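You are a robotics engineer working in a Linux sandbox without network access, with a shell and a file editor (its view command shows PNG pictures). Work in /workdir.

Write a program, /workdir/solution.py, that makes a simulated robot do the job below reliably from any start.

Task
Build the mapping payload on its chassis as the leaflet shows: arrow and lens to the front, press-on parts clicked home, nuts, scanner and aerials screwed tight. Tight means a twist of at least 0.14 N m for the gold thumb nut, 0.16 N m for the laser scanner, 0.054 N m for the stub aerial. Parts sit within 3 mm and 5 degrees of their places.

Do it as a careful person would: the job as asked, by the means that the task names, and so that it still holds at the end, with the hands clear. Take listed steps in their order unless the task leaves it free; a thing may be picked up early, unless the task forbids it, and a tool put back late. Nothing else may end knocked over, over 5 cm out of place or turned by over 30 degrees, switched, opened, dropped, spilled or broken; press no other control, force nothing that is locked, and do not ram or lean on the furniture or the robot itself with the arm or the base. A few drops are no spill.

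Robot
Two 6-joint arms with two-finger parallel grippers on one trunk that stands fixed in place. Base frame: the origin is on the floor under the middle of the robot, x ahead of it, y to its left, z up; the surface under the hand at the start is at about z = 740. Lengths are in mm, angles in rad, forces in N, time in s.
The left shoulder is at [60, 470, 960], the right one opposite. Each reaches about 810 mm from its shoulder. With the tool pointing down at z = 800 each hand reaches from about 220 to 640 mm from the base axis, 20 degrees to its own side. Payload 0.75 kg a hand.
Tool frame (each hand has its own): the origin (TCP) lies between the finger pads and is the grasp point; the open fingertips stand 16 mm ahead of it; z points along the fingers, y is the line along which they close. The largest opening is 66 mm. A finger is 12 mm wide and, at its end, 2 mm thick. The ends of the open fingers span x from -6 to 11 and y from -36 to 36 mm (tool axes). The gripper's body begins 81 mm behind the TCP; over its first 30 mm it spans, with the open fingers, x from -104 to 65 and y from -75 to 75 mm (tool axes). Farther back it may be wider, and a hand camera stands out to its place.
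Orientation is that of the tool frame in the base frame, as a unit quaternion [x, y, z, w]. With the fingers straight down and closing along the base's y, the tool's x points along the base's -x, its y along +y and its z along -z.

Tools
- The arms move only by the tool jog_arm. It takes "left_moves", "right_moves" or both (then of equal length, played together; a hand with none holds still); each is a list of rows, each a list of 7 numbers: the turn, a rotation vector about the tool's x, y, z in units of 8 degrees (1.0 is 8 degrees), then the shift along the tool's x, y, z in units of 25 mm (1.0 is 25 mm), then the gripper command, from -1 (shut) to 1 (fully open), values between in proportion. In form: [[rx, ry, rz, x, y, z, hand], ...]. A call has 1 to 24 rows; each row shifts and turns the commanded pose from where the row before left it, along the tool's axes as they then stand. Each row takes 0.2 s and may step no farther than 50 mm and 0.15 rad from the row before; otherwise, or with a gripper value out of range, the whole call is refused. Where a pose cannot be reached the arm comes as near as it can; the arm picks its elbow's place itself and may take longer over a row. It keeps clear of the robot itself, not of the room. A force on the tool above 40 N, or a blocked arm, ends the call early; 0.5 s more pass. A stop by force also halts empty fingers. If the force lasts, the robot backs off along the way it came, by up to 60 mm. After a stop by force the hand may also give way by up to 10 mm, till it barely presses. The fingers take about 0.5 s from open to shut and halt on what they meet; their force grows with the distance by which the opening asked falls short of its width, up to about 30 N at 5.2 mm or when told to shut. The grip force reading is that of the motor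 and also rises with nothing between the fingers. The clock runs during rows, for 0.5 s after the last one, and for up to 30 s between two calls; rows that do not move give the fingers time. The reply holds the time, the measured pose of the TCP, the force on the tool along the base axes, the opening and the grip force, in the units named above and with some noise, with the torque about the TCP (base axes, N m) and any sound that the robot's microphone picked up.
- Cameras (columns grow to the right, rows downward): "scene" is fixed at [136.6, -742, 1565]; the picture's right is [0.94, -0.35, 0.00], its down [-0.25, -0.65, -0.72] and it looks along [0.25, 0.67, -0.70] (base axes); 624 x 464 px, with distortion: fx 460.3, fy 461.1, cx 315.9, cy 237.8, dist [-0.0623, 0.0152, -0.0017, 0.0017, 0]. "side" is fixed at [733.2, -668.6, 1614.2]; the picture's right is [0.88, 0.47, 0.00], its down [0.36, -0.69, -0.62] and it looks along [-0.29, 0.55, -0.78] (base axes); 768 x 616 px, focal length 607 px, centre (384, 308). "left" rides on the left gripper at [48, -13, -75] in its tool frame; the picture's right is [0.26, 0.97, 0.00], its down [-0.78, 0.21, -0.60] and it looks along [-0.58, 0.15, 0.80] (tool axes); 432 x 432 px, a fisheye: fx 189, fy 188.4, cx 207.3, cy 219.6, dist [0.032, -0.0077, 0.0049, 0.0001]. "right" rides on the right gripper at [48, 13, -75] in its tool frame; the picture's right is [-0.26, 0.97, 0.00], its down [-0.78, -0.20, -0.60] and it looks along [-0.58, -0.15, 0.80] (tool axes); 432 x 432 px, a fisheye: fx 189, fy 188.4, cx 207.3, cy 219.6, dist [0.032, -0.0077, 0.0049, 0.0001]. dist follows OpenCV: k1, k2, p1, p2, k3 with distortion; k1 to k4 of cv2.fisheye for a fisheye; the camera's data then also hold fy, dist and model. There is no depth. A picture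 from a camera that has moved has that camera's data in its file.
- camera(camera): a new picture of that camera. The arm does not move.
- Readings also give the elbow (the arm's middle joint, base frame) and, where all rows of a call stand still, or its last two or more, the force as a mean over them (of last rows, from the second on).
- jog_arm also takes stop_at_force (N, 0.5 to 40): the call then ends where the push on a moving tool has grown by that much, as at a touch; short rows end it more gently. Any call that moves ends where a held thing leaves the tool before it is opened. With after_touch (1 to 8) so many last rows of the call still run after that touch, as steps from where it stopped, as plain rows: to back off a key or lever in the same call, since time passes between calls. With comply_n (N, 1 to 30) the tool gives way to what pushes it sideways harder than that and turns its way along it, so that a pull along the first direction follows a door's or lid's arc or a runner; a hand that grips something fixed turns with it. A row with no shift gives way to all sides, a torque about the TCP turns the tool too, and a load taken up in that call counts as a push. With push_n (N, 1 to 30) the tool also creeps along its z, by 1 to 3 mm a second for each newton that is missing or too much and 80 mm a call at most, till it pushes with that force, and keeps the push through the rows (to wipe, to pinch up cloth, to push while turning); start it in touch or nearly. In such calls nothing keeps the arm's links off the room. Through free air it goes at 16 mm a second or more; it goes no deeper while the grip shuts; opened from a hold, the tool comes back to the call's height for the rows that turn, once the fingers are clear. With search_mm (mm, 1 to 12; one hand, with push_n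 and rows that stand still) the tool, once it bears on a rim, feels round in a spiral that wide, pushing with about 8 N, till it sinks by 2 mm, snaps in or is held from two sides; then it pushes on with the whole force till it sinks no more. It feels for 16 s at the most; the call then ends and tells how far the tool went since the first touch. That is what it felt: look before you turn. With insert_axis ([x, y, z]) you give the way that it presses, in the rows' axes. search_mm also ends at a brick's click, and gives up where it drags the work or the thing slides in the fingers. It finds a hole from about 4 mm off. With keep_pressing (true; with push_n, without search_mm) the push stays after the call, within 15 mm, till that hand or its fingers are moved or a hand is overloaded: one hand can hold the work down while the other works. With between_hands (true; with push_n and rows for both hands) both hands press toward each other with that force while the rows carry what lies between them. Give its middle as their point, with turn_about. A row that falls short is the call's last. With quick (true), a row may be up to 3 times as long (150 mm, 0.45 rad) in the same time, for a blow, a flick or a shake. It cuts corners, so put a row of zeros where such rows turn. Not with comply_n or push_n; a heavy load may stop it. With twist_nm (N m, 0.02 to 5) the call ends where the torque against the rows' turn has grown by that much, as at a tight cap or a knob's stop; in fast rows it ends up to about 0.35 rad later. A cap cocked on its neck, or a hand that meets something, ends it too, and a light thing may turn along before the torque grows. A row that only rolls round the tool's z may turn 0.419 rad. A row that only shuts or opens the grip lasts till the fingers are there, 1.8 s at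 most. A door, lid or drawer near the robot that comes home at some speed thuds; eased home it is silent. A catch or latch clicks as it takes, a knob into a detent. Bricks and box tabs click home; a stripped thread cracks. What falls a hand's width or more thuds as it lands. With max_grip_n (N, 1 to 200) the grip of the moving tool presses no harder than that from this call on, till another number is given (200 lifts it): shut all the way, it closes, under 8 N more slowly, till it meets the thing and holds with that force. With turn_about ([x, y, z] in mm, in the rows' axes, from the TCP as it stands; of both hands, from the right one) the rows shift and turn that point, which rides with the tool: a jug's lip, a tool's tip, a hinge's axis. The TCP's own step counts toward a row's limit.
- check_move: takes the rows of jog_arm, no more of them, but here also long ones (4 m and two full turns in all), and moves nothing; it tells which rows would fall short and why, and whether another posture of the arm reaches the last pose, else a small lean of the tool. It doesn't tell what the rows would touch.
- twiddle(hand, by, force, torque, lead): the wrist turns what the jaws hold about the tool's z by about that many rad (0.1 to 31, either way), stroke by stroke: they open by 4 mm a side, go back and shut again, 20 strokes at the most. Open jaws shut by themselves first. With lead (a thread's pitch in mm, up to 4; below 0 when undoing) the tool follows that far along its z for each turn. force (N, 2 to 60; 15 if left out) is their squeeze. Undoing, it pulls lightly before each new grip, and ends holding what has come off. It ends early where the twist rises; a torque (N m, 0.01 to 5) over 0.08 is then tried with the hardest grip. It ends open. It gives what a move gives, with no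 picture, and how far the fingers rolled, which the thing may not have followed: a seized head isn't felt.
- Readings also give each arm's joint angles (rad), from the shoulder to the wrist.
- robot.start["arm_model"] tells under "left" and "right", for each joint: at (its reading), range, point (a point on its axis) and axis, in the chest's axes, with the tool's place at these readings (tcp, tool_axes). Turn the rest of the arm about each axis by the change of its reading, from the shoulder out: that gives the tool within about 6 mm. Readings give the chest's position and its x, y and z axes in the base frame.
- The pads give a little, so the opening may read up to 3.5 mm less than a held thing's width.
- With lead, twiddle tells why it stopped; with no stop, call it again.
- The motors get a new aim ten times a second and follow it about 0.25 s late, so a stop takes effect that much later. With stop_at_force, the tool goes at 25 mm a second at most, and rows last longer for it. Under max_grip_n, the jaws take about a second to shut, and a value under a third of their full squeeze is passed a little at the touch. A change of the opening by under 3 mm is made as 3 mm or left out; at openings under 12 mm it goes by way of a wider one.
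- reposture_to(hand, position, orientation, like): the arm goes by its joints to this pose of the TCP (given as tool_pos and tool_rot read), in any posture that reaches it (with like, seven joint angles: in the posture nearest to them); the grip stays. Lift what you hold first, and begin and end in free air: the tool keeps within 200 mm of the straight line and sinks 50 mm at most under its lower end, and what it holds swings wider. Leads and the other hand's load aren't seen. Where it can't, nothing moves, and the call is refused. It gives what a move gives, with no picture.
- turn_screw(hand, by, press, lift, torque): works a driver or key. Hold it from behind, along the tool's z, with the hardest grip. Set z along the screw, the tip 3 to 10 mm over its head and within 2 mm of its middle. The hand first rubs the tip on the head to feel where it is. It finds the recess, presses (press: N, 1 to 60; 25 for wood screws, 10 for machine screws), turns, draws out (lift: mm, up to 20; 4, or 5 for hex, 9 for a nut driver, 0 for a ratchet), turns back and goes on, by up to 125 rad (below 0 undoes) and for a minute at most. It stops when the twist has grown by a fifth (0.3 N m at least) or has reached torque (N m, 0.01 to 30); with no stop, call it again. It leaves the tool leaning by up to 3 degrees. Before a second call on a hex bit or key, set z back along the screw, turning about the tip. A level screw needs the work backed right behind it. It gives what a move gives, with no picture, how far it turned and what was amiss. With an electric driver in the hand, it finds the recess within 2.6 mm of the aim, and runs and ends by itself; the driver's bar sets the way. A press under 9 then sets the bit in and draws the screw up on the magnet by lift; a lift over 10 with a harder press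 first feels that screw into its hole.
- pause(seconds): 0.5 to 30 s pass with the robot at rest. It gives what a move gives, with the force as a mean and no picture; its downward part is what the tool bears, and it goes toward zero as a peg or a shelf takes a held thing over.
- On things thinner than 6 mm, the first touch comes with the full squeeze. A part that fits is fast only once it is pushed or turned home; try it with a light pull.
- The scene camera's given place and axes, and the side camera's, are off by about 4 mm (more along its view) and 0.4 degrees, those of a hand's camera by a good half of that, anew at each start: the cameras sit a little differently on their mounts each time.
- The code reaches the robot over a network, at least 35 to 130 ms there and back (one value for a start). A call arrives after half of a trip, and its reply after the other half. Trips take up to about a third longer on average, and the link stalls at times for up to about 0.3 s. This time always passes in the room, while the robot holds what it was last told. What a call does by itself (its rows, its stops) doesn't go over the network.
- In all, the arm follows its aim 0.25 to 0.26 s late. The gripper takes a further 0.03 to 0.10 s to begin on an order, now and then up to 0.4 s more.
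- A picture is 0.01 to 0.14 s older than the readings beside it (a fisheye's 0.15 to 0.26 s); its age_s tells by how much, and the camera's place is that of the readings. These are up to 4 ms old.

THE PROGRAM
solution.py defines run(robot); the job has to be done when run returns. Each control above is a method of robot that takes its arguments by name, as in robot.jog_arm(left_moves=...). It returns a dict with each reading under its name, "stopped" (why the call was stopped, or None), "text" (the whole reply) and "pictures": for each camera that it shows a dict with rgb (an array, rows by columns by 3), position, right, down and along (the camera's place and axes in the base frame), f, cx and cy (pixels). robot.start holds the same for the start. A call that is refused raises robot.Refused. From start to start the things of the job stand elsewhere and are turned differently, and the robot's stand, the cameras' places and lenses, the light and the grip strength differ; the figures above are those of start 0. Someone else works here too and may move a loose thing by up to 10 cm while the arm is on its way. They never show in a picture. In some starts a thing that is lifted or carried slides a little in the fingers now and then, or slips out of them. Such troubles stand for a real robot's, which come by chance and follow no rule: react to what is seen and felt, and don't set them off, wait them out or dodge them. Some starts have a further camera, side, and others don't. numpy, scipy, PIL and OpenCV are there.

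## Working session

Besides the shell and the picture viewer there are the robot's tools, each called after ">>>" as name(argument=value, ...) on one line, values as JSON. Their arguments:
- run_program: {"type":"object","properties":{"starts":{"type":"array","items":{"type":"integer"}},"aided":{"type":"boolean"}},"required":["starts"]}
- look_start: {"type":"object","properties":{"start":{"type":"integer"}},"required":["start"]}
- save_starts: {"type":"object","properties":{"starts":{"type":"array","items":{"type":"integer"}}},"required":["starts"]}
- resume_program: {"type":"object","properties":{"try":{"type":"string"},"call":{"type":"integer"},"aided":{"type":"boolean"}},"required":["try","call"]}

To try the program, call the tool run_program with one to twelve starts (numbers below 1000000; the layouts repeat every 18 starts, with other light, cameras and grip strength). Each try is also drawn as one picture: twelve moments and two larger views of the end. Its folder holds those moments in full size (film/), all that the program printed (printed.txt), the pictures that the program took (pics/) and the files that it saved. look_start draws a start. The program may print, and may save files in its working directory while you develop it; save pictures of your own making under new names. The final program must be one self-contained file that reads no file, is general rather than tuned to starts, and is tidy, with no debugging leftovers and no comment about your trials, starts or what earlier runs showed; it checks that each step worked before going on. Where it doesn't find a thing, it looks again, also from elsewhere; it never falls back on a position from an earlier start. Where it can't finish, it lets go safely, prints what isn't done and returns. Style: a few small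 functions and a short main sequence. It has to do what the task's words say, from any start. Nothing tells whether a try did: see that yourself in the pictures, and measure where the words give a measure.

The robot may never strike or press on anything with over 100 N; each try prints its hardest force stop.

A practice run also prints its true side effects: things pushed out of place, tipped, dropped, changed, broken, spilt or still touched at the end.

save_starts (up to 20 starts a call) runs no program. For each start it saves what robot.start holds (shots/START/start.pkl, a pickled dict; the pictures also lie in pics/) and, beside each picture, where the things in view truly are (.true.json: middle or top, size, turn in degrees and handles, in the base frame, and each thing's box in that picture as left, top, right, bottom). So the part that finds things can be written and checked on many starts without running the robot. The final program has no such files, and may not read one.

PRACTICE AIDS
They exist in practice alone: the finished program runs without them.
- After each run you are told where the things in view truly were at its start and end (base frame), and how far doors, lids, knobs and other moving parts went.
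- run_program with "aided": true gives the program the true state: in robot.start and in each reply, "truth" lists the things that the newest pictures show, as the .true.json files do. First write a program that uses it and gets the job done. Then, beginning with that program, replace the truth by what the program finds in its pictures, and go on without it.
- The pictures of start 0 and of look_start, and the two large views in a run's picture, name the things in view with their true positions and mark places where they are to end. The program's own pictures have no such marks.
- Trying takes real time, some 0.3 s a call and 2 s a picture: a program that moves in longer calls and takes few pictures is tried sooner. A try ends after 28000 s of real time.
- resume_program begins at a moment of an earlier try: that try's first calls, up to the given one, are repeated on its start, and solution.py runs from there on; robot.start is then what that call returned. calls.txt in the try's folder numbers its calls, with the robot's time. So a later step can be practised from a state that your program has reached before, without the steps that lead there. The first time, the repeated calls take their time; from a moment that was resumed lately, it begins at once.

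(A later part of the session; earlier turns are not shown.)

```bash
cd /workdir && cat src/g_plan.py
```

```text
# ----------------------------------------------------------------------------
# Planning: which arm takes a part, by which grip, and by way of which spots
# ----------------------------------------------------------------------------

Grip = collections.namedtuple("Grip", "pose width cost")
Hold = collections.namedtuple("Hold", "hand grip part stroke", defaults=[0])
Leg = collections.namedtuple("Leg", "cost take put last")
DOWN = turn("y", 180)
REGRIP = 3.0


def grips(spot, width, azimuths, floor=None, inset=4.5, most=55, cost=0.0):
    """Grips on a spot of a part, closing along y turned by each azimuth, leaning by up to most degrees.

    The fingertips go inset beyond the spot or, given a floor, down to that height on the part."""
    out = []
    for azimuth, lean in itertools.product(azimuths, range(-most, most + 1, 5)):
        sine, cosine = abs(np.sin(np.radians(lean))), np.cos(np.radians(lean))
        depth = inset if floor is None else (spot[2] - floor - 5 * sine) / cosine
        out.append(Grip(shift(*spot) @ turn("z", azimuth) @ turn("y", lean) @ DOWN @ shift(*(depth * UP - TIP)), width, cost))
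    return out


ALONG_X, ALONG_Y, ALL_ROUND = (90, 270), (0, 180), range(0, 360, 10)
GRIPS = {
    "damper": [g._replace(cost=3.0 * (g.pose[2, 0] > -0.3)) for g in grips((0, 0, 8), 16, [0], inset=4.5, most=135)],
    "deck": [g for y in (0, 15, -15, 30, -30) for g in grips((0, y, 2.5), 58, ALONG_X, floor=0.5, cost=abs(y) / 30)],
    "board": [g for y in (0, 18, -18, 25, -25) for g in grips((0, y, 4), 45, ALONG_X, floor=1.0, cost=abs(y) / 30)],
    "heat sink": grips((0, 0, 10), 42, ALONG_X + ALONG_Y, floor=4),
    "fan": grips((0, 0, 6), 40, [0], floor=1.5),
    "motion sensor": grips((0, 0, 13), 22, ALONG_X, floor=7) + grips((0, 0, 13), 20, ALONG_Y, floor=7),
    "camera": grips((0, 0, 20), 22, ALONG_Y, floor=13) + grips((-8.2, 0, 18), 40.4, ALONG_X, most=135, cost=0.3),
    "bridge": [g for y in (0, 15, -15, 30, -30) for g in grips((0, y, 44), 48, ALONG_X, inset=4, cost=abs(y) / 30)],
    "nut": grips((0, 0, 9), 20, [0], floor=4.5),
    "scanner": grips((0, 0, 45), 56, [0], inset=5),
    "marker": grips((0, 0, 12), 18, [0]),
    "drive": [g for z in (28, 35) for g in grips((-1.5, 0, z), 34, ALONG_Y, inset=4, most=135)] + grips((0, 0, 35), 12, ALONG_X),
    "aerial": grips((0, 0, 32), 13.5, [0]),
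}


def rough_grips(thing):
    """Grips from any side that are good enough to bring a part to a better spot."""
    if thing.kind == "deck":
        return [g for y in DECK_STUDS for azimuth in ALL_ROUND
                for g in grips((0, y, 28), 4.6, [azimuth], inset=12, cost=3 * np.sin(np.radians(azimuth)) ** 2)]
    if thing.kind == "bridge" and thing.pose[2, 2] > 0.9:
        return grips((0, 0, 50), 9.4, ALL_ROUND, floor=46.5)
    out = []
    for azimuth in ALL_ROUND:
        points = carry(turn("z", -azimuth) @ thing.pose, thing.shape.points)
        low, high = points.min(0), points.max(0)
        for floor, offset in itertools.product((low[2] + 1.5, high[2] - 6), (0, 0.2, -0.2)) if high[1] - low[1] < 57 else ():
            spot = np.r_[(low + high)[:2] / 2, floor + 3] + [offset * (high[0] - low[0]), 0, 0]
            out += grips(carry(turn("z", azimuth), spot), high[1] - low[1], [azimuth], floor, cost=3 * abs(offset) + 0.4 * (floor > low[2] + 2))
    return [grip._replace(pose=inverse(thing.pose) @ grip.pose) for grip in out]


def variants(kind):
    period = SYMMETRY.get(kind, 360) or 15
    return np.array([turn("z", angle) for angle in range(0, 360, period)])


class Field:
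    """A shape's distances on a grid, to look many points up at once."""

    def __init__(self, shape, step):
        self.low, self.step = (shape.low - 12).astype(np.float32), step
        xs, ys, zs = (np.arange(a, b + 12, step) for a, b in zip(self.low, shape.high))
        plane = np.stack(np.meshgrid(0, ys, zs, indexing="ij"), -1).reshape(-1, 3)
        self.values = np.array([shape.distance(plane + [x, 0, 0]).reshape(len(ys), -1) for x in xs], np.float32)

    def __call__(self, points):
        cells = ((points - self.low) / self.step + 0.5).astype(np.int16).clip(0, np.array(self.values.shape, np.int16) - 1)
        return self.values[cells[..., 0], cells[..., 1], cells[..., 2]]


@functools.lru_cache(None)
def hand_fields():
    solids = hand_shape("right", 0).solids
    return Field(Shape(solids[0:4:2]), 1.0), Field(Shape(solids[4:]), 3.0)


def room(side, tools, gaps, points):
    """How near the hand comes to any of the points, for each tool pose and opening."""
    finger, body = hand_fields()
    found = np.full(len(tools), 12.0)
    for first in range(0, len(tools) * (len(points) > 0), 64):
        some = slice(first, first + 64)
        local = (points - tools[some, None, :3, 3]).astype(np.float32) @ tools[some, :3, :3].astype(np.float32)
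        local[..., 1] *= 1 if side == "right" else -1
        found[some] = body(local).min(1) - 3
        local[..., 1] = np.abs(local[..., 1]) - gaps[some, None] / 2
        found[some] = np.minimum(found[some], finger(local).min(1))
    return found


def above_table(side, tools, gaps):
    """How far the fingertips stay above the table, and the rest of the hand off the table and the robot's body."""
    points = hand_shape(side, 0).points
    x, z = (tools[:, k, :3] @ points.T + tools[:, k, 3:] for k in (0, 2))
    fingers, off_body = points[:, 2] > -60, np.maximum(x - 195, z - 850 - 300 * (np.abs(tools[:, 1, 3:]) > 330))
    return z[:, fingers].min(1) - np.abs(tools[:, 2, 1]) * gaps / 2 - TABLE_Z, np.minimum(np.where(fingers, np.inf, z - TABLE_Z), off_body + 3).min(1)


def obstacles(world, near, but=(), reach=230):
    """Points on all that stands about a spot, the nearest closest together."""
    points = np.vstack([carry(t.pose, t.shape.skin) for t in world.things if t not in but and not t.lost and not t.holder])
    away = norm((points - near)[:, :2])
    points, away = points[away < reach], away[away < reach]
    cells = np.c_[away < 55, (points / np.where(away < 55, 2.0, 6.0)[:, None]).round()]
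    return points[np.unique(cells, axis=0, return_index=True)[1]]


def strain(hand, tools, caution):
    """The cost of tool poses to the arm: infinite out of reach, high when stretched or leaning far."""
    joints = solve(hand.side, tools) - hand.errors[OFFSETS]
    lean = np.arccos(np.clip(-tools[..., 2, 2], -1, 1))
    return np.where(leeway(joints) > 0, 0.6 * lean ** 2 + 1.2 * np.exp(-leeway(joints) / caution), np.inf)


def clear_of(some, points, slack, least):
    """Those of some grips that keep clear of points on the part itself."""
    poses, widths, _ = (np.array(column) for column in zip(*some))
    return list(itertools.compress(some, np.minimum(*(room(side, poses, widths + slack, points) for side in SHOULDER)) > least))


@functools.lru_cache(None)
def firm_grips(kind):
    return clear_of(GRIPS[kind], SHAPES[kind].skin, 6, 1)


class Station:
    """A pose of a part, with the cost of holding it there for each arm and grip; after setbacks, other grips get a chance."""

    caution = 0.15

    def __init__(self, world, thing, pose, slack=14, rough=None):
        self.world, self.thing, self.pose, self.checked = world, thing, pose, False
        self.grips = rough or firm_grips(thing.kind)
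        self.parts = pose[None] if rough else pose @ variants(thing.kind)
        poses, widths, costs = (np.array(column) for column in zip(*self.grips))
        self.tools = (self.parts[:, None] @ poses).reshape(-1, 4, 4)
        self.gaps = np.tile(np.minimum(widths + slack, 66), len(self.parts))
        self.each = np.full((2, len(self.tools)), np.inf)
        for each, hand in zip(self.each, world.hands):
            free = np.flatnonzero((self.tools[:, 2, 2] < -0.4) & (norm(self.tools[:, :3, 3] - HAND * self.tools[:, :3, 2] - SHOULDER[hand.side]) < 606))
            if len(free):
                tips, body = above_table(hand.side, self.tools[free], self.gaps[free])
                near = np.where((tips > 0.2) & (body > 3), np.exp(-(body.clip(3) - 3) / 5), np.inf)
                each[free] = strain(hand, self.tools[free], self.caution) + near + costs[free % len(costs)] / 2
        self.each += 0.5 * thing.setbacks * world.whims.random(self.each.shape)

    @property
    def cost(self):
        return self.each.reshape(2, len(self.parts), -1).min(1)

    def check(self):
        """Adds what it costs to come near other things."""
        points = obstacles(self.world, carry(self.pose, self.thing.shape.centre), [self.thing])
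        for costs, hand in zip(self.each, self.world.hands):
            free = np.isfinite(costs)
            left = room(hand.side, self.tools[free], self.gaps[free], points)
            costs[free] += np.where(left > -1.2, 3 * np.exp(-left / 2.5) + 8 * (left < 0.4), np.inf)
        self.checked = True
        return self

    def hold(self, arm, grip):
        variant = self.each[arm].reshape(len(self.parts), -1)[:, grip].argmin()
        return Hold(self.world.hands[arm], self.grips[grip], self.parts[variant])


class Turning(Station):
    """The seat of a threaded part: a grip is the better there, the longer the clockwise stroke that it allows."""

    caution = 0.3

    def check(self):
        each = super().check().each.reshape(2, len(self.parts), -1)
        strokes = np.arange(2, 17)
        worst = np.maximum.accumulate([np.roll(each, k, axis=1) for k in range(17)])[strokes]
        totals = worst + 16 / strokes[:, None, None, None]
        self.each, self.strokes = totals.min(0).reshape(2, -1), 15 * strokes[totals.argmin(0)]
        return self

    def hold(self, arm, grip):
        variant = self.each[arm].reshape(len(self.parts), -1)[:, grip].argmin()
        return super().hold(arm, grip)._replace(stroke=self.strokes[arm, variant, grip])


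def free_spots(world, thing):
    """A few open spots of the table: good for the left arm, for the right one, and for both."""
    spots = np.array(list(itertools.product(range(240, 601, 20), range(-440, 441, 20))), float)
    points = obstacles(world, np.zeros(3), [thing], np.inf)
    tree = cKDTree(points[:, :2])
    size = np.sort(thing.shape.high - thing.shape.low)[1] / 2
    opening = np.minimum(tree.query(spots)[0] - size, 110)
    misses = [np.abs(norm(spots - shoulder[:2]) - 450) for shoulder in SHOULDER.values()]
    chosen = []
    for miss in (np.maximum(*misses), *misses):
        score = np.where(opening > 18, opening - 0.7 * miss, -np.inf)
        for _ in range(3):
            for spot in chosen:
                score[norm(spots - spot) < 55] = -np.inf
            if np.isfinite(score.max()):
                chosen.append(spots[score.argmax()])
    return chosen, points


def rests(world, thing):
    """Poses on open spots of the table, where the part can be put down and taken anew."""
    spots, points = free_spots(world, thing)
    ways = [turn("z", yaw) for yaw in range(0, SYMMETRY.get(thing.kind, 360) or 1, 30)]
    if thing.pose[2, 2] < 0.7:
        ways += [turn("z", yaw) @ shift(*-thing.centre[:2], -TABLE_Z) @ thing.pose for yaw in range(0, 360, 30)]
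    poses = [shift(*spot, TABLE_Z) @ way for spot, way in itertools.product(spots, ways)]
    low, high = thing.shape.low - 14, thing.shape.high + 14
    return [pose for pose in poses for local in [carry(inverse(pose), points)] if not ((local > low) & (local < high)).all(1).any()]


def lowest(costs):
    return np.unravel_index(costs.argmin(), costs.shape)


def onward(stations, goal):
    """For each station: the cost from there to the goal, with a further regrip at most, and the stations that this leans on."""
    costs = np.array([station.cost for station in stations])
    direct = (costs + goal.cost).min((1, 2))
    second = costs + direct[:, None, None] + REGRIP
    by_second = (costs + second.min(0)).reshape(len(costs), -1)
    helpers = second.argmin(0).ravel()[by_second.argmin(1)]
    leaning = [[station, stations[k]] if far < near else [station] for station, k, far, near in zip(stations, helpers, by_second.min(1), direct)]
    return np.minimum(direct, by_second.min(1)), leaning


def first_leg(start, puts, stations, goal, limit):
    """The cheapest way to take the part and put it on one of the stations, if it costs less than limit in all."""
    while True:
        costs, leaning = onward(stations, goal)
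        totals = start.cost + np.array([put.cost for put in puts]) + costs[:, None, None] + REGRIP
        index, arm, grip = lowest(totals)
        unchecked = [station for station in [puts[index], *leaning[index]] if not station.checked]
        if totals.min() >= limit:
            return None
        if not unchecked:
            return Leg(totals.min(), start.hold(arm, grip), puts[index].hold(arm, grip), False)
        unchecked[0].check()


def plan(world, thing, goal):
    """The first leg of the cheapest way of a part to its seat."""
    start = Station(world, thing, thing.pose).check()
    best = lowest(start.cost + goal.cost)
    leg = Leg((start.cost + goal.cost)[best], start.hold(*best), goal.hold(*best), True)
    stations = [Station(world, thing, pose) for pose in rests(world, thing)] if leg.cost > REGRIP + goal.cost.min() + 0.5 else []
    if stations:
        leg = first_leg(start, stations, stations, goal, leg.cost) or leg
    rough = rough_grips(thing) if stations and start.cost.min() > 2.5 else []
    if rough:
        costs = Station(world, thing, thing.pose, 12, rough).check().cost.min(0)
        rough = [rough[k] for k in np.argsort(costs)[:12]]
        alike = [s for s in stations if s.pose[2, :3] @ thing.pose[2, :3] > 0.85]
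        puts = [Station(world, thing, s.pose, 12, rough) for s in stations]
        for put, station in zip(puts, stations):
            put.each += 1.5 if station in alike else np.inf
        leg = first_leg(Station(world, thing, thing.pose, 12, rough).check(), puts, stations, goal, leg.cost) or leg
    return leg
```

```bash
cd /workdir && cat src/h_skills.py src/i_handle.py
```

```text
# ----------------------------------------------------------------------------
# Moving and looking
# ----------------------------------------------------------------------------

PARKING = {side: shift(300, 450 * np.sign(shoulder[1]), 960) @ DOWN for side, shoulder in SHOULDER.items()}


def height_map(world, margin):
    """Looks up the top of all that stands within margin of some points."""
    heights = np.full((240, 320), TABLE_Z if world.table else TABLE_Z + 100, np.float32)
    heights[:36] = 840

    def cells(points):
        return tuple(np.moveaxis(((points[..., :2] + [0, 800]) / 5).astype(int).clip(0, [239, 319]), -1, 0))

    for thing in world.things:
        if not thing.holder and not thing.lost:
            points = carry(thing.pose, thing.shape.skin)
            np.maximum.at(heights, cells(points), points[:, 2])
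    heights = cv2.dilate(heights, cv2.getStructuringElement(cv2.MORPH_ELLIPSE, (2 * (margin // 5) + 1,) * 2))
    return lambda points: heights[cells(points)]


def route(world, hand, goal, margin=25):
    """Joints that take the tool up, over all that is in the way, and down to the goal."""
    ends = np.array([hand.true_joints, solve(hand.side, goal)])
    count = int(max(norm(goal[:3, 3] - hand.pose[:3, 3]) / 15, np.abs(ends[1] - ends[0]).max() / 0.08)) + 2
    tools = np.array([tool_pose(hand.side, joints) for joints in np.linspace(*ends, count)])
    tools[:, :3, 3] = np.linspace(hand.pose[:3, 3], goal[:3, 3], count)
    skin = hand_shape(hand.side, round(max(hand.gap, hand.opening))).skin[::4]
    if hand.load:
        skin = np.vstack([skin, carry(hand.load.place, hand.load.shape.skin)])
    points = skin @ tools[:, :3, :3].swapaxes(1, 2) + tools[:, None, :3, 3]
    needed = tools[:, 2, 3] + (height_map(world, margin)(points) + margin - points[..., 2]).max(1).clip(0)
    tools[:, 2, 3] = np.minimum(np.maximum.accumulate(needed), np.maximum.accumulate(needed[::-1])[::-1])
    tools = np.concatenate([line(hand.pose, tools[0]), tools[1:-1], line(tools[-1], goal)])
    path = np.unwrap(solve(hand.side, tools), axis=0).clip(LOWEST - 0.12, HIGHEST + 0.04)
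    return [joints - hand.error(joints) for joints in path]


def line(start, end, spacing=8):
    """Tool poses along the straight way between two."""
    step = difference(start, end)
    return np.array([nudged(start, k * step) for k in np.linspace(0, 1, int(norm(step[:3]) / spacing) + 2)])


def travel(world, hand, goal):
    hand.follow(route(world, hand, goal), 0.085)


def glide(hand, goal, rest=1, free=True):
    """Takes the tool straight to a pose, through free air or else into touch."""
    hand.follow([hand.joints_for(pose) for pose in line(hand.pose, goal)[1:]], 0.028, rest, None if free else 0.0)


def settle(hand, goal, point, slack, tries=3):
    """Comes down on a pose, anew if a point of the tool misses its place by more than slack (across, up)."""
    for left in range(tries - 1, -1, -1):
        glide(hand, goal)
        miss = carry(hand.pose, point) - carry(goal, point)
        if not left or (norm(miss[:2]) < slack[0] and abs(miss[2]) < slack[1]):
            return miss
        glide(hand, shift(z=8) @ goal, rest=0)


def viewpoint(world, hand, target, distance, swing=0, lean=0, roll=0):
    """A tool pose within reach from which the camera sees a point past the fingertips, or None.

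    The angles count from the way the arm reaches out; the lean is changed as far as need be."""
    leans = np.arange(-30, 66, 5)
    behind = shift(*(distance * np.array([0.2, 0, -0.98]) - MOUNT[hand.side][:3, 3]))
    spot = shift(*target) @ turn("z", heading(target - SHOULDER[hand.side]) + swing)
    tools = np.array([spot @ turn("y", -angle) @ DOWN @ turn("z", roll) @ behind for angle in leans])
    points = hand_shape(hand.side, 66).skin[::4] @ tools[:, :3, :3].swapaxes(1, 2) + tools[:, None, :3, 3]
    free = (points[..., 2] - height_map(world, 20)(points)).min(1) > 20
    costs = np.where(free & (leeway(solve(hand.side, tools)) > 0.1), np.abs(leans - lean), np.inf)
    return tools[costs.argmin()] if np.isfinite(costs.min()) else None


def look(world, hand, *things):
    """Takes a picture and fits the things to it; tells how well each of them fits."""
    picture = world.shoot(hand)
    return [(world.fit_load if thing and thing.holder else world.fit)(picture, thing) for thing in things]


def other(world, hand):
    return world.hands[hand is world.hands[0]]


def parked(hand):
    return norm(hand.pose[:3, 3] - PARKING[hand.side][:3, 3]) < 40


def park(world, hand):
    if not parked(hand):
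        travel(world, hand, PARKING[hand.side])


def overlook(hand, x, y, lean):
    """A tool pose high over the hand's own half of the table."""
    return shift(x, y * np.sign(SHOULDER[hand.side][1]), 975) @ turn("y", -lean) @ DOWN


def find_chassis(world, hand):
    """Looks for the chassis with a hand whose errors are not yet known."""
    for spot in [(440, 60, 15), (400, -20, 20), (440, 160, 20), (340, 60, 25)]:
        travel(world, hand, overlook(hand, *spot))
        picture = world.shoot(hand)
        world.fit(picture, None)
        sight, shape = Sight(picture, world.scene(hand)[-2:]), SHAPES["chassis"]
        pose = sight.match(shape, shift(500, 0, TABLE_Z), lattice(240, 41)).pose
        pose = max((sight.match(shape, pose @ turn("z", yaw), lattice(16, 9)) for yaw in range(-9, 10, 3)), key=lambda find: find.score).pose
        chassis = world.chassis or world.add("chassis", shift(*pose[:3, 3]), spread(40, 0.2, 0.05, 0.15))
        if world.fit(picture, chassis, pose) >= 0.3:
            world.chassis = chassis
            return
        world.things = [thing for thing in world.things if thing is world.chassis]
    raise Setback("the chassis is not to be seen")


def calibrate(world, hand):
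    """Learns an arm's errors by looking at the chassis from all round."""
    middle = carry(world.chassis.pose, [0, 60 * np.sign(SHOULDER[hand.side][1]), PLATE_Z])
    for view in [(240, 0, 15, 0), (230, 40, 25, 0), (220, 20, 25, 80), (230, -40, 35, 20), (220, -20, 15, -80), (220, 0, 25, -150)]:
        pose = viewpoint(world, hand, middle, *view)
        if pose is not None:
            travel(world, hand, pose)
            look(world, hand, None, world.chassis)


def survey(world, hand):
    """Pictures of the hand's half of the table."""
    pictures = []
    park(world, other(world, hand))
    for spot in [(480, 40, 30), (500, 250, 30), (500, 470, 25), (400, 480, 5), (380, 260, 10), (280, 60, 5), (290, 330, 0)]:
        travel(world, hand, overlook(hand, *spot))
        pictures.append(world.shoot(hand))
        world.fit(pictures[-1], world.chassis)
    return pictures


def get_bearings(world):
    """Learns the errors of both arms, and where everything lies."""
    pictures = []
    for hand in world.hands:
        park(world, other(world, hand))
        find_chassis(world, hand)
        calibrate(world, hand)
        pictures += survey(world, hand)
    take_stock(world, pictures)


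def close_ups(world, point, distance, count=2):
    """Pictures of a point from several sides, by the arm that is better placed for them."""
    offers = []
    for hand in world.hands:
        views = (viewpoint(world, hand, point, far * distance, swing, 15) for far in (1, 1.3, 1.7) for swing in (25, -25, 0))
        poses = list(itertools.islice((pose for pose in views if pose is not None), count))
        cost = abs(norm((point - SHOULDER[hand.side])[:2]) - 380) + 100 * parked(hand) - 500 * len(poses)
        offers.append((cost, hand, sorted(poses, key=lambda pose: norm(pose[:3, 3] - hand.pose[:3, 3]))))
    _, hand, poses = min(offers, key=lambda offer: offer[0])
    park(world, other(world, hand))
    pictures = []
    for pose in poses:
        travel(world, hand, pose)
        pictures.append(world.shoot(hand))
    return pictures


def inspect(world, thing):
    """Looks at a loose part from near by, to see just how it lies; tells whether it is still there."""
    pictures = close_ups(world, thing.centre, max(150, 2 * thing.shape.radius))
    thing.lost = True
    sights, spot = sights_of(world, pictures), under(ground_of(world, thing.centre, 60), thing.centre)
    ways = [shift(*-spot) @ thing.pose] + usual_ways(thing.kind)[1:] + attitudes(thing.kind)
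    find = posed(sights, thing.kind, spot, ways) if sights else Find(0, None)
    quality = confirmed(world, sights, thing, find.pose) if find.score > 0 else 0
    note(world, "inspect", thing.kind, 10 * find.score / thing.shape.radius ** 2, quality, truly(world, thing))
    thing.lost = quality < 0.35
    return not thing.lost


def search(world, thing):
    """Looks for a lost part round where it was last seen, and then all over the table."""
    last = np.r_[np.clip(thing.centre[:2], *world.table), TABLE_Z]
    for reach in (160, np.inf):
        pictures = close_ups(world, last, 250, 3) if reach < np.inf else [p for hand in world.hands for p in survey(world, hand)]
        sights, ways = sights_of(world, pictures), usual_ways(thing.kind) + attitudes(thing.kind)[1:]
        for find in candidates(sights, ground_of(world, last, reach), thing.kind, ways, 1)[:2] if sights else ():
            note(world, "search", thing.kind, reach, 10 * find.score / thing.shape.radius ** 2, find.pose[:3, 3])
            if find.score > 0:
                world.reset(thing, find.pose, spread(4, 1, 1, 8))
                if inspect(world, thing):
                    return
    raise Setback(f"the {thing.kind} is nowhere to be seen")
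# ----------------------------------------------------------------------------
# Taking parts up, setting them down and pressing them home
# ----------------------------------------------------------------------------

def take(world, thing, hold):
    """Grips a part and lifts it."""
    hand, grip = hold.hand, hold.grip
    park(world, other(world, hand))
    thing.place = thing.place @ min(variants(thing.kind), key=lambda v: norm(difference(thing.pose @ v, hold.part)[3:]))
    hand.opening = min(grip.width + 14, 66)
    clear = carry(thing.pose, thing.shape.points)[:, 2].max() - carry(thing.pose @ grip.pose, TIP)[2]
    travel(world, hand, shift(z=clear + 22) @ thing.pose @ grip.pose)
    if look(world, hand, thing)[0] < 0.3:
        raise Setback(f"the {thing.kind} is not where it was")
    glide(hand, shift(z=12) @ thing.pose @ grip.pose)
    look(world, hand, thing)
    miss = settle(hand, thing.pose @ grip.pose, TIP, (1.3, 1.0))
    quality = look(world, hand, thing)[0]
    note(world, "at", thing.kind, hand.side, "miss", miss, "q", quality)
    if norm(miss) > 4:
        raise Setback(f"the fingers do not get round the {thing.kind}")
    hand.grip(0)
    if not 0.55 * grip.width - 2 < hand.gap < grip.width + 8:
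        raise Setback(f"the fingers missed the {thing.kind}")
    centred = inverse(hand.pose) @ thing.pose
    centred[1, 3] -= carry(centred @ grip.pose, TIP)[1]
    world.reset(thing, hand.pose @ centred, spread(0.3, 0.3, 1, 1), hand)
    world.loosen(thing, 2.0 if thing.kind == "damper" else 0.8, 4)
    hand.load = thing
    glide(hand, shift(z=30) @ hand.pose)
    quality = look(world, hand, thing)[0]
    note(world, "held", quality, difference(centred, thing.place) * DEG, "gap", hand.gap, "of", grip.width)
    if quality < 0.18:
        raise Setback(f"the {thing.kind} lies askew in the fingers")


def bent(hand, point, force):
    """How far the joints give when the tool pushes straight down on a point."""
    return jacobian(hand.side, hand.true_joints, point)[2] * -force / 1000 / STIFFNESS


def bear(hand, point, force, rest=3):
    """Pushes straight down on a point, from where the joints were last led."""
    aim = hand.aimed(hand.goal, hand.way) + bent(hand, point, force)
    hand.send([(hand.aim + aim) / 2] * (rest > 0) + [aim] * max(rest, 1))


def relax(hand):
    """Takes the push off, and leaves the tool where it is."""
    hand.goal, hand.way = hand.joints.copy(), np.zeros(6)
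    hand.send(np.linspace(hand.aim, hand.aimed(hand.goal, hand.way), 3)[1:])


def let_go(world, hand, slack=8):
    """Opens the fingers and lifts them off what they held."""
    relax(hand)
    if hand.load:
        world.reset(hand.load, hand.load.pose, spread(1.5, 1.5, 2, 3))
    hand.load = None
    hand.grip(hand.gap + 2 + slack)
    glide(hand, shift(z=30) @ hand.pose)


def set_down(world, thing, hold):
    """Puts the held part on the table."""
    hand = hold.hand
    travel(world, hand, shift(z=20) @ hold.part @ inverse(thing.place))
    look(world, hand, thing)
    glide(hand, shift(z=6) @ hold.part @ inverse(thing.place))
    glide(hand, shift(z=-1) @ hold.part @ inverse(thing.place), free=False)
    bear(hand, thing.centre, 1.5)
    note(world, "set down", difference(hold.part, thing.pose) * DEG)
    where = thing.pose[:2, 3] - hold.part[:2, 3]
    let_go(world, hand, 12)
    world.reset(thing, shift(*where) @ hold.part, spread(2.5, 0.2, 0.3, 8))
    quality = look(world, hand, thing)[0]
    note(world, "lies", quality, truly(world, thing))
    if quality < 0.4:
        raise Setback(f"the {thing.kind} did not stay as it was put")


def put_aside(world, hand):
    """Puts the held part on an open spot of the table, by whatever grip it is held."""
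    thing, arm = hand.load, world.hands.index(hand)
    grip = [Grip(inverse(thing.place), hand.gap, 0)]
    stations = sorted((Station(world, thing, pose, 12, grip) for pose in rests(world, thing)), key=lambda station: station.cost[arm, 0])
    station = min((station.check() for station in stations[:12]), key=lambda station: station.cost[arm, 0], default=None)
    if station and np.isfinite(station.cost[arm, 0]):
        return set_down(world, thing, station.hold(arm, 0))
    spot = min(free_spots(world, thing)[0], key=lambda spot: abs(norm(spot - SHOULDER[hand.side][:2]) - 380))
    pose = shift(*spot, TABLE_Z) @ turn("z", heading(spot - SHOULDER[hand.side][:2])) @ DOWN @ thing.place
    bottom = min(carry(pose, thing.shape.points)[:, 2].min(), TABLE_Z - TIP[2] - 1)
    return set_down(world, thing, Hold(hand, None, shift(z=TABLE_Z - bottom) @ pose))


def bring(world, thing, goal):
    """Takes a part up by a grip that suits its seat, putting it down to grip it anew if need be."""
    for _ in range(5):
        leg = plan(world, thing, goal)
        note(world, "PLAN", thing.kind, leg.cost, leg.take.hand.side, leg.last, (leg.take.part @ leg.take.grip.pose)[:3, 2], (leg.put.part @ leg.put.grip.pose)[:3, 2], leg.put.part[:3, 3])
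        if not np.isfinite(leg.cost):
            break
        take(world, thing, leg.take)
        if leg.last:
            return leg.put
        set_down(world, thing, leg.put)
    raise Setback(f"there is no way to grip the {thing.kind}")


class Fitting:
    """A held part on its way into its seat on a base. Offsets count outward from the arm, across, and up."""

    def __init__(self, world, thing, base, seat, rim):
        self.world, self.thing, self.base, self.seat, self.hand = world, thing, base, seat, thing.holder
        self.rim, self.top, self.clicks = rim, rim - 0.8, world.clicks
        self.axes = turn("z", heading((base.pose @ seat)[:3, 3] - SHOULDER[self.hand.side]))[:3, :3]

    def tool(self, *offset):
        return shift(*self.axes @ offset) @ self.base.pose @ self.seat @ inverse(self.thing.place)

    @property
    def offset(self):
        return (self.thing.pose - self.base.pose @ self.seat)[:3, 3] @ self.axes

    @property
    def snapped(self):
        return self.world.clicks > self.clicks

    def look(self):
        qualities = look(self.world, self.hand, self.thing, self.base)
        note(self.world, "look", *qualities, self.offset, truly(self.world, self.thing))
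        return min(qualities)

    def lean_on(self, force, *offset, rest=1):
        """Leads the part to an offset while it bears down."""
        goal = self.hand.joints_for(self.tool(*offset))
        self.hand.way = np.where(np.abs(goal - self.hand.goal) > 3e-4, np.sign(goal - self.hand.goal), self.hand.way)
        self.hand.way[1], self.hand.goal = 1, goal
        bear(self.hand, self.thing.pose[:3, 3], force, rest)

    def sweep(self, lane, reach, force=3.0):
        """Sets the part on the rim short of the opening and slides it outward; tells whether it went in."""
        rim, hand = self.rim, self.hand
        glide(hand, self.tool(-reach - 1, lane, rim + 3))
        lane -= np.clip(self.offset[1] - lane, -1, 1) / 2
        glide(hand, self.tool(-reach - 0.5, lane, rim - 2), rest=0, free=False)
        self.lean_on(force, -reach - 0.5, lane, min(self.offset[2], rim - 1))
        track = [self.offset]
        for ahead in np.arange(-reach + 0.5, reach + 4):
            self.top = max(self.top, self.offset[2])
            blocked = self.offset[0] < ahead - 4.5 and self.offset[2] < rim - 0.5
            if self.snapped or blocked or self.offset[2] < min(self.top - 2.2, rim) or self.offset[0] > reach:
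                break
            self.lean_on(force, ahead, lane, self.offset[2], rest=0)
            track.append(self.offset)
        note(self.world, "sweep", lane, " ".join("(%.1f %.1f %.1f)" % tuple(t) for t in track), self.snapped, blocked)
        return self.snapped or blocked or self.offset[2] < min(self.top - 2.2, rim)

    def sink(self):
        """Follows the part down as far as it goes under a light push; tells whether it is seen to be in."""
        hand = self.hand
        while self.offset[2] > 2.5 and not self.snapped:
            height = self.offset[2]
            glide(hand, self.tool(*self.offset[:2], max(height - 8, 1)), rest=0, free=False)
            bear(hand, self.thing.pose[:3, 3], 3)
            note(self.world, "sink", self.offset, hand.force)
            if self.offset[2] > height - 1:
                break
        hand.goal = hand.joints.copy()
        self.look()
        return self.snapped or (norm(self.offset[:2]) < 2.5 and self.offset[2] < min(self.rim + 0.5, 10))

    def enter(self):
        """Comes near in stages, looking at the part and its base, and feels for the opening lane by lane."""
        travel(self.world, self.hand, self.tool(-6, 0, self.rim + 25))
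        self.look()
        for lane, reach in [(0, 3), (1.8, 3), (-1.8, 3), (0.6, 4.5), (-0.6, 4.5), (3.4, 4), (-3.4, 4)]:
            glide(self.hand, self.tool(-reach - 3, lane, self.rim + 9))
            self.look()
            if self.sweep(lane, reach) and self.sink():
                return
            glide(self.hand, self.tool(*self.offset[:2], self.rim + 12), rest=0, free=False)
        raise Setback(f"the {self.thing.kind} does not go in")


def force_home(world, hand, point, most, clicks):
    """Pushes down on a point harder and harder, till the count of clicks is reached."""
    start = hand.pose
    for force in range(6, most + 1, 3):
        if world.clicks >= clicks or hand.stopped or norm(hand.force) > 33:
            break
        bear(hand, point, force)
        note(world, "push", force, difference(start, hand.pose)[:3], hand.force, world.clicks, (hand.stopped or "")[:60])


def pokes(thing, spot):
    """Tool poses that set the lowest corner of the shut fingertips on a spot of a part."""
    out = [Grip(shift(*spot) @ turn("z", azimuth) @ turn("y", lean) @ DOWN @ shift(*-TIP + [np.clip(lean / 3, -4.6, 4.6), 0, 0]), 0, 0)
           for azimuth in ALL_ROUND for lean in range(-60, 61, 5)]
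    return clear_of(out, thing.shape.skin[thing.shape.skin[:, 2] > spot[2] + 1], 0, 2.5)


def push_on(world, thing, spot, most, clicks):
    """Presses on a spot of a part with the shut fingertips, if they can get at it."""
    station = Station(world, thing, thing.pose, 0, pokes(thing, spot)).check()
    if not np.isfinite(station.cost.min()):
        return
    hand, grip = station.hold(*lowest(station.cost))[:2]
    park(world, other(world, hand))
    hand.opening = 0
    travel(world, hand, shift(z=20) @ thing.pose @ grip.pose)
    look(world, hand, thing)
    settle(hand, shift(z=3) @ thing.pose @ grip.pose, TIP, (1.2, 2.0))
    glide(hand, shift(z=-1) @ thing.pose @ grip.pose, rest=0, free=False)
    force_home(world, hand, carry(thing.pose, spot), most, clicks)
    relax(hand)
    glide(hand, shift(z=25) @ hand.pose)
```

```bash
cd /workdir && cat src/j_screw.py src/k_job.py
```

```text
# ----------------------------------------------------------------------------
# Screwing: strokes about the upright axis of the thread, with the tool leaning as need be
# ----------------------------------------------------------------------------

Thread = collections.namedtuple("Thread", "pitch turns twist squeeze")
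THREADS = {"nut": Thread(0.8, 6, 0.14, 200), "scanner": Thread(1.27, 4, 0.16, 14), "aerial": Thread(0.7, 3, 0.054, 200)}


def about(point, degrees):
    return shift(*point) @ turn("z", degrees) @ shift(*-point)


def swing(hand, tool, pivot, start, end, push=None):
    """Turns a tool pose about an upright axis from one angle to another."""
    angles = start + (end - start) * eased(int(abs(end - start) / 7.4) + 4)
    hand.lead([hand.joints_for(about(pivot, angle) @ tool) for angle in angles], 0, push)


def twist(hand):
    """The torque against a clockwise turn about the upright, as the wrist feels it."""
    return hand.torque @ hand.pose[:3, 2] / hand.pose[2, 2]


def screw(world, fitting, hold):
    """Turns a part that stands on its thread, stroke by stroke, till it is tight."""
    thing, hand, thread = fitting.thing, fitting.hand, THREADS[fitting.thing.kind]
    width, height, twists, firm = hand.gap, fitting.offset[2], [], 0
    for count in itertools.count(1):
        stroke, pivot = min(hold.stroke, 60) if firm else hold.stroke, thing.pose[:3, 3]
        tool = hand.pose
        swing(hand, tool, pivot, 0, -stroke, bent(hand, pivot, 3 if count * hold.stroke < 500 else 0.5))
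        turns = count * hold.stroke / 360
        twists.append(twist(hand))
        rise = twists[-1] - np.median(twists[:max(len(twists) // 2, 1)])
        firm = firm + 1 if rise > 1.25 * thread.twist and turns > thread.turns - 1.5 else 0
        note(world, "stroke", count, turns, "twist", twists[-1], rise, "lag", (hand.joints - hand.aim)[5] * 1e3, difference(about(pivot, -stroke) @ tool, hand.pose) * DEG, hand.force, hand.gap, (hand.stopped or "")[:50])
        if firm == 2 or turns > thread.turns + 2.5:
            break
        if hand.load:
            world.attach(thing, fitting.base, shift(z=height) @ fitting.seat, spread(0.3, 1.5, 0.5, 0.1))
            hand.load = None
        thing.place = shift(z=-np.clip(fitting.offset[2], 0, thread.pitch * stroke / 360)) @ thing.place
        hand.grip(width + 10)
        tool = thing.pose @ hold.grip.pose
        swing(hand, tool, pivot, -stroke, 0)
        if count % 2:
            world.doubt[thing.slot, thing.slot] += spread(0, 0.4, 0, 0)
            fitting.look()
        miss = carry(hand.pose, TIP) - carry(thing.pose @ hold.grip.pose, TIP)
        if norm(miss) > 1.5:
            glide(hand, thing.pose @ hold.grip.pose)
        note(world, "regrip", miss, carry(hand.pose, TIP) - carry(thing.pose @ hold.grip.pose, TIP))
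        hand.grip(0, max_grip_n=thread.squeeze)
    hand.grip(width + 10, max_grip_n=200)
    let_go(world, hand, 0)
    if firm < 2:
        raise Setback(f"the {thing.kind} does not get tight")
# ----------------------------------------------------------------------------
# The job: each part, what it goes on, its seat there, and how far above the seat it meets the rim
# ----------------------------------------------------------------------------

Step = collections.namedtuple("Step", "kind base seat rim")
JOB = (
    [Step("damper", "chassis", shift(x, y, PLATE_Z), 6) for x, y in DAMPER_PINS]
    + [Step("deck", "chassis", shift(z=PLATE_Z + 16), 5.5),
       Step("board", "deck", shift(z=3), 4.6),
       Step("heat sink", "board", shift(z=9.3), 6.7),
       Step("fan", "heat sink", shift(z=13.8), 3.6),
       Step("camera", "deck", shift(0, -78, 3), 4.5),
       Step("motion sensor", "deck", shift(0, 79, 3), 4.5),
       Step("bridge", "deck", shift(z=3), 58.6)]
    + [Step("nut", "bridge", shift(0, y, 45.5), 13) for y in DECK_STUDS]
    + [Step("scanner", "bridge", shift(z=45.5), 7.5),
       Step("drive", "chassis", shift(-54, 0, PLATE_Z), 11.7)]
    + [Step("marker", "chassis", shift(x, y, PLATE_Z + height), 4.5) for x, y, height in POSTS]
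    + [Step("aerial", "chassis", shift(x, y, PLATE_Z + 3.7), 7.3) for x, y in AERIAL_STUDS])

CLICKING = ("damper", "board", "fan", "camera", "drive", "marker")
TOPS = {"damper": [(0, 0, 21.2)], "deck": [(0, 0, 3)], "board": [(0, 0, 9.3)], "heat sink": [(0, 0, 13.3)], "fan": [(0, 0, 10.3)],
        "camera": [(0, 0, 29.6)], "motion sensor": [(0, 0, 19.5)], "bridge": [(0, 0, 53)], "drive": [(0, 0, 43.7)], "marker": [(0, 0, 21)]}


def misfit(fitting):
    """How far the released part is seen to be off its seat at the worst, sideways and upward."""
    thing, seat = fitting.thing, fitting.base.pose @ fitting.seat
    points = thing.shape.points * ([1, 1, 1] if SYMMETRY.get(thing.kind, 360) else [0, 0, 1])
    misses = carry(thing.pose, points) - carry(seat, points)
    note(fitting.world, "misfit", norm(misses[:, :2]).max(), misses[:, 2].max(), truly(fitting.world, thing))
    return norm(misses[:, :2]).max(), misses[:, 2].max()


def press(world, fitting):
    """Presses a part that is in its opening home, lets go, and sees to it that it sits."""
    thing, hand = fitting.thing, fitting.hand
    clicking = thing.kind in CLICKING
    force_home(world, hand, thing.pose[:3, 3], 15 if clicking else 6, fitting.clicks + 1)
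    let_go(world, hand)
    seen = fitting.look()
    across, up = misfit(fitting)
    if not fitting.snapped and (seen < 0.3 or across > 3):
        raise Setback(f"the {thing.kind} is not on its seat")
    if not fitting.snapped and (clicking or up > 2.5):
        for spot in TOPS[thing.kind]:
            push_on(world, thing, spot, 33 if clicking else 12, fitting.clicks + 1)
    for part in reversed([part for part in world.built if part.kind in TOPS]):
        if world.clicks < fitting.clicks:
            push_on(world, part, TOPS[part.kind][0], 24, fitting.clicks)
    if clicking and not fitting.snapped:
        raise Setback(f"the {thing.kind} does not click home")


def install(world, thing, step):
    base = next(part for part in world.things if part.kind == step.base)
    if thing.lost or not inspect(world, thing):
        search(world, thing)
    goal = (Turning if step.kind in THREADS else Station)(world, thing, base.pose @ step.seat, 8).check()
    hold = bring(world, thing, goal)
    fitting = Fitting(world, thing, base, step.seat @ inverse(goal.pose) @ hold.part, step.rim)
    fitting.enter()
    if step.kind in THREADS:
        screw(world, fitting, hold)
    else:
        press(world, fitting)
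    world.attach(thing, base, fitting.seat, spread(0.5, 0.6, 0.4, 0.4))
    world.built.append(thing)
    fitting.look()


def recover(world):
    """Frees both hands: what they hold goes back on the table."""
    for hand in world.hands:
        for _ in range(3):
            with contextlib.suppress(Setback):
                if not hand.load and hand.opening == 0 and hand.gap > 1.5:
                    hand.grip(hand.gap + 12, max_grip_n=200)
                if not parked(hand):
                    glide(hand, shift(z=np.clip(950 - hand.pose[2, 3], 0, 70)) @ hand.pose, free=False)
                    hand.anchor()
                if hand.load:
                    look(world, hand, hand.load)
                    put_aside(world, hand)
                break


def build(world, step):
    """Builds one part in, with several tries; tells whether that worked."""
    seat = (next(part for part in world.things if part.kind == step.base).pose @ step.seat)[:3, 3]
    for _ in range(8):
        loose = [part for part in world.things if part.kind == step.kind and part not in world.built]
        thing = min(loose, key=lambda part: norm(part.centre - seat) + 200 * (part.setbacks // 3))
        try:
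            install(world, thing, step)
            return True
        except Setback as setback:
            note(world, "SETBACK", setback)
            thing.setbacks += 1
            recover(world)
    return False


def run(robot):
    world, left = World(robot), list(JOB)
    try:
        get_bearings(world)
        while left and build(world, left[0]):
            left.pop(0)
    except Setback as setback:
        print(f"Stopped: {setback}.")
    recover(world)
    for hand in world.hands:
        with contextlib.suppress(Setback):
            park(world, hand)
    print("Not built in: " + ", ".join(step.kind for step in left) + "." if left else "The payload is built.")
```

>>> run_program(starts=[6], aided=true)

```text
start 6: the program ran to its end; ended at 1664 s after 1031 calls; force stops 2, the hardest at 40 N; side effects: none; picture: runs/028_start6/film.png
truly, at the start (base frame, mm): sensor deck middle [616.0, 322.0, 771.0], turned 89.0 degrees; red heat sink middle [341.0, 262.0, 749.0], turned 42.0 degrees; orange motion sensor middle [434.0, 271.0, 750.0], turned 25.0 degrees; blue bridge middle [615.0, -339.0, 767.0], turned 81.0 degrees; blue damper middle [307.0, 114.0, 748.0], turned 92.0 degrees; blue damper middle [428.0, 405.0, 748.0], turned 98.0 degrees; blue damper middle [565.0, 84.0, 748.0], turned 10.0 degrees; blue damper middle [609.0, 41.0, 748.0], turned -172.0 degrees; computer board middle [308.0, -38.0, 748.0], turned 19.0 degrees; small fan middle [228.0, 120.0, 746.0], turned -96.0 degrees; white camera middle [513.0, -322.0, 751.0], turned -97.0 degrees; gold thumb nut middle [421.0, -224.0, 746.0], turned 168.0 degrees; gold thumb nut middle [324.0, -261.0, 746.0], turned -121.0 degrees; laser scanner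 middle [317.0, -329.0, 766.0], turned -58.0 degrees; red data drive middle [238.0, -430.0, 746.0], turned -52.0 degrees; stub aerial middle [472.0, -301.0, 787.0], turned -90.0 degrees
truly, at the end (base frame, mm): sensor deck middle [492.0, 23.0, 792.0], turned -60.0 degrees; red heat sink middle [486.0, 20.0, 791.0], turned 120.0 degrees; orange motion sensor middle [446.0, 80.0, 776.0], turned 9.0 degrees; blue bridge middle [491.0, 22.0, 792.0], turned 120.0 degrees; blue damper middle [436.0, 96.0, 777.0], turned 70.0 degrees; blue damper middle [436.0, -96.0, 777.0], turned 116.0 degrees; blue damper middle [474.0, 96.0, 777.0], turned 110.0 degrees; blue damper middle [474.0, -96.0, 777.0], turned -88.0 degrees; computer board middle [475.0, 14.0, 794.0], turned 120.0 degrees; small fan middle [496.0, 25.0, 788.0], turned -149.0 degrees; white camera middle [520.0, -51.0, 801.0], turned -60.0 degrees; gold thumb nut middle [541.0, -14.0, 789.0], turned -74.0 degrees; gold thumb nut middle [304.0, -76.0, 746.0], turned -174.0 degrees; laser scanner middle [317.0, -329.0, 766.0], turned -58.0 degrees; red data drive middle [238.0, -430.0, 746.0], turned -52.0 degrees; stub aerial middle [472.0, -301.0, 787.0], turned -90.0 degrees
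FAILED at 12 nut
setbacks [('nut', 8)] clicks 7 cpu 59
```

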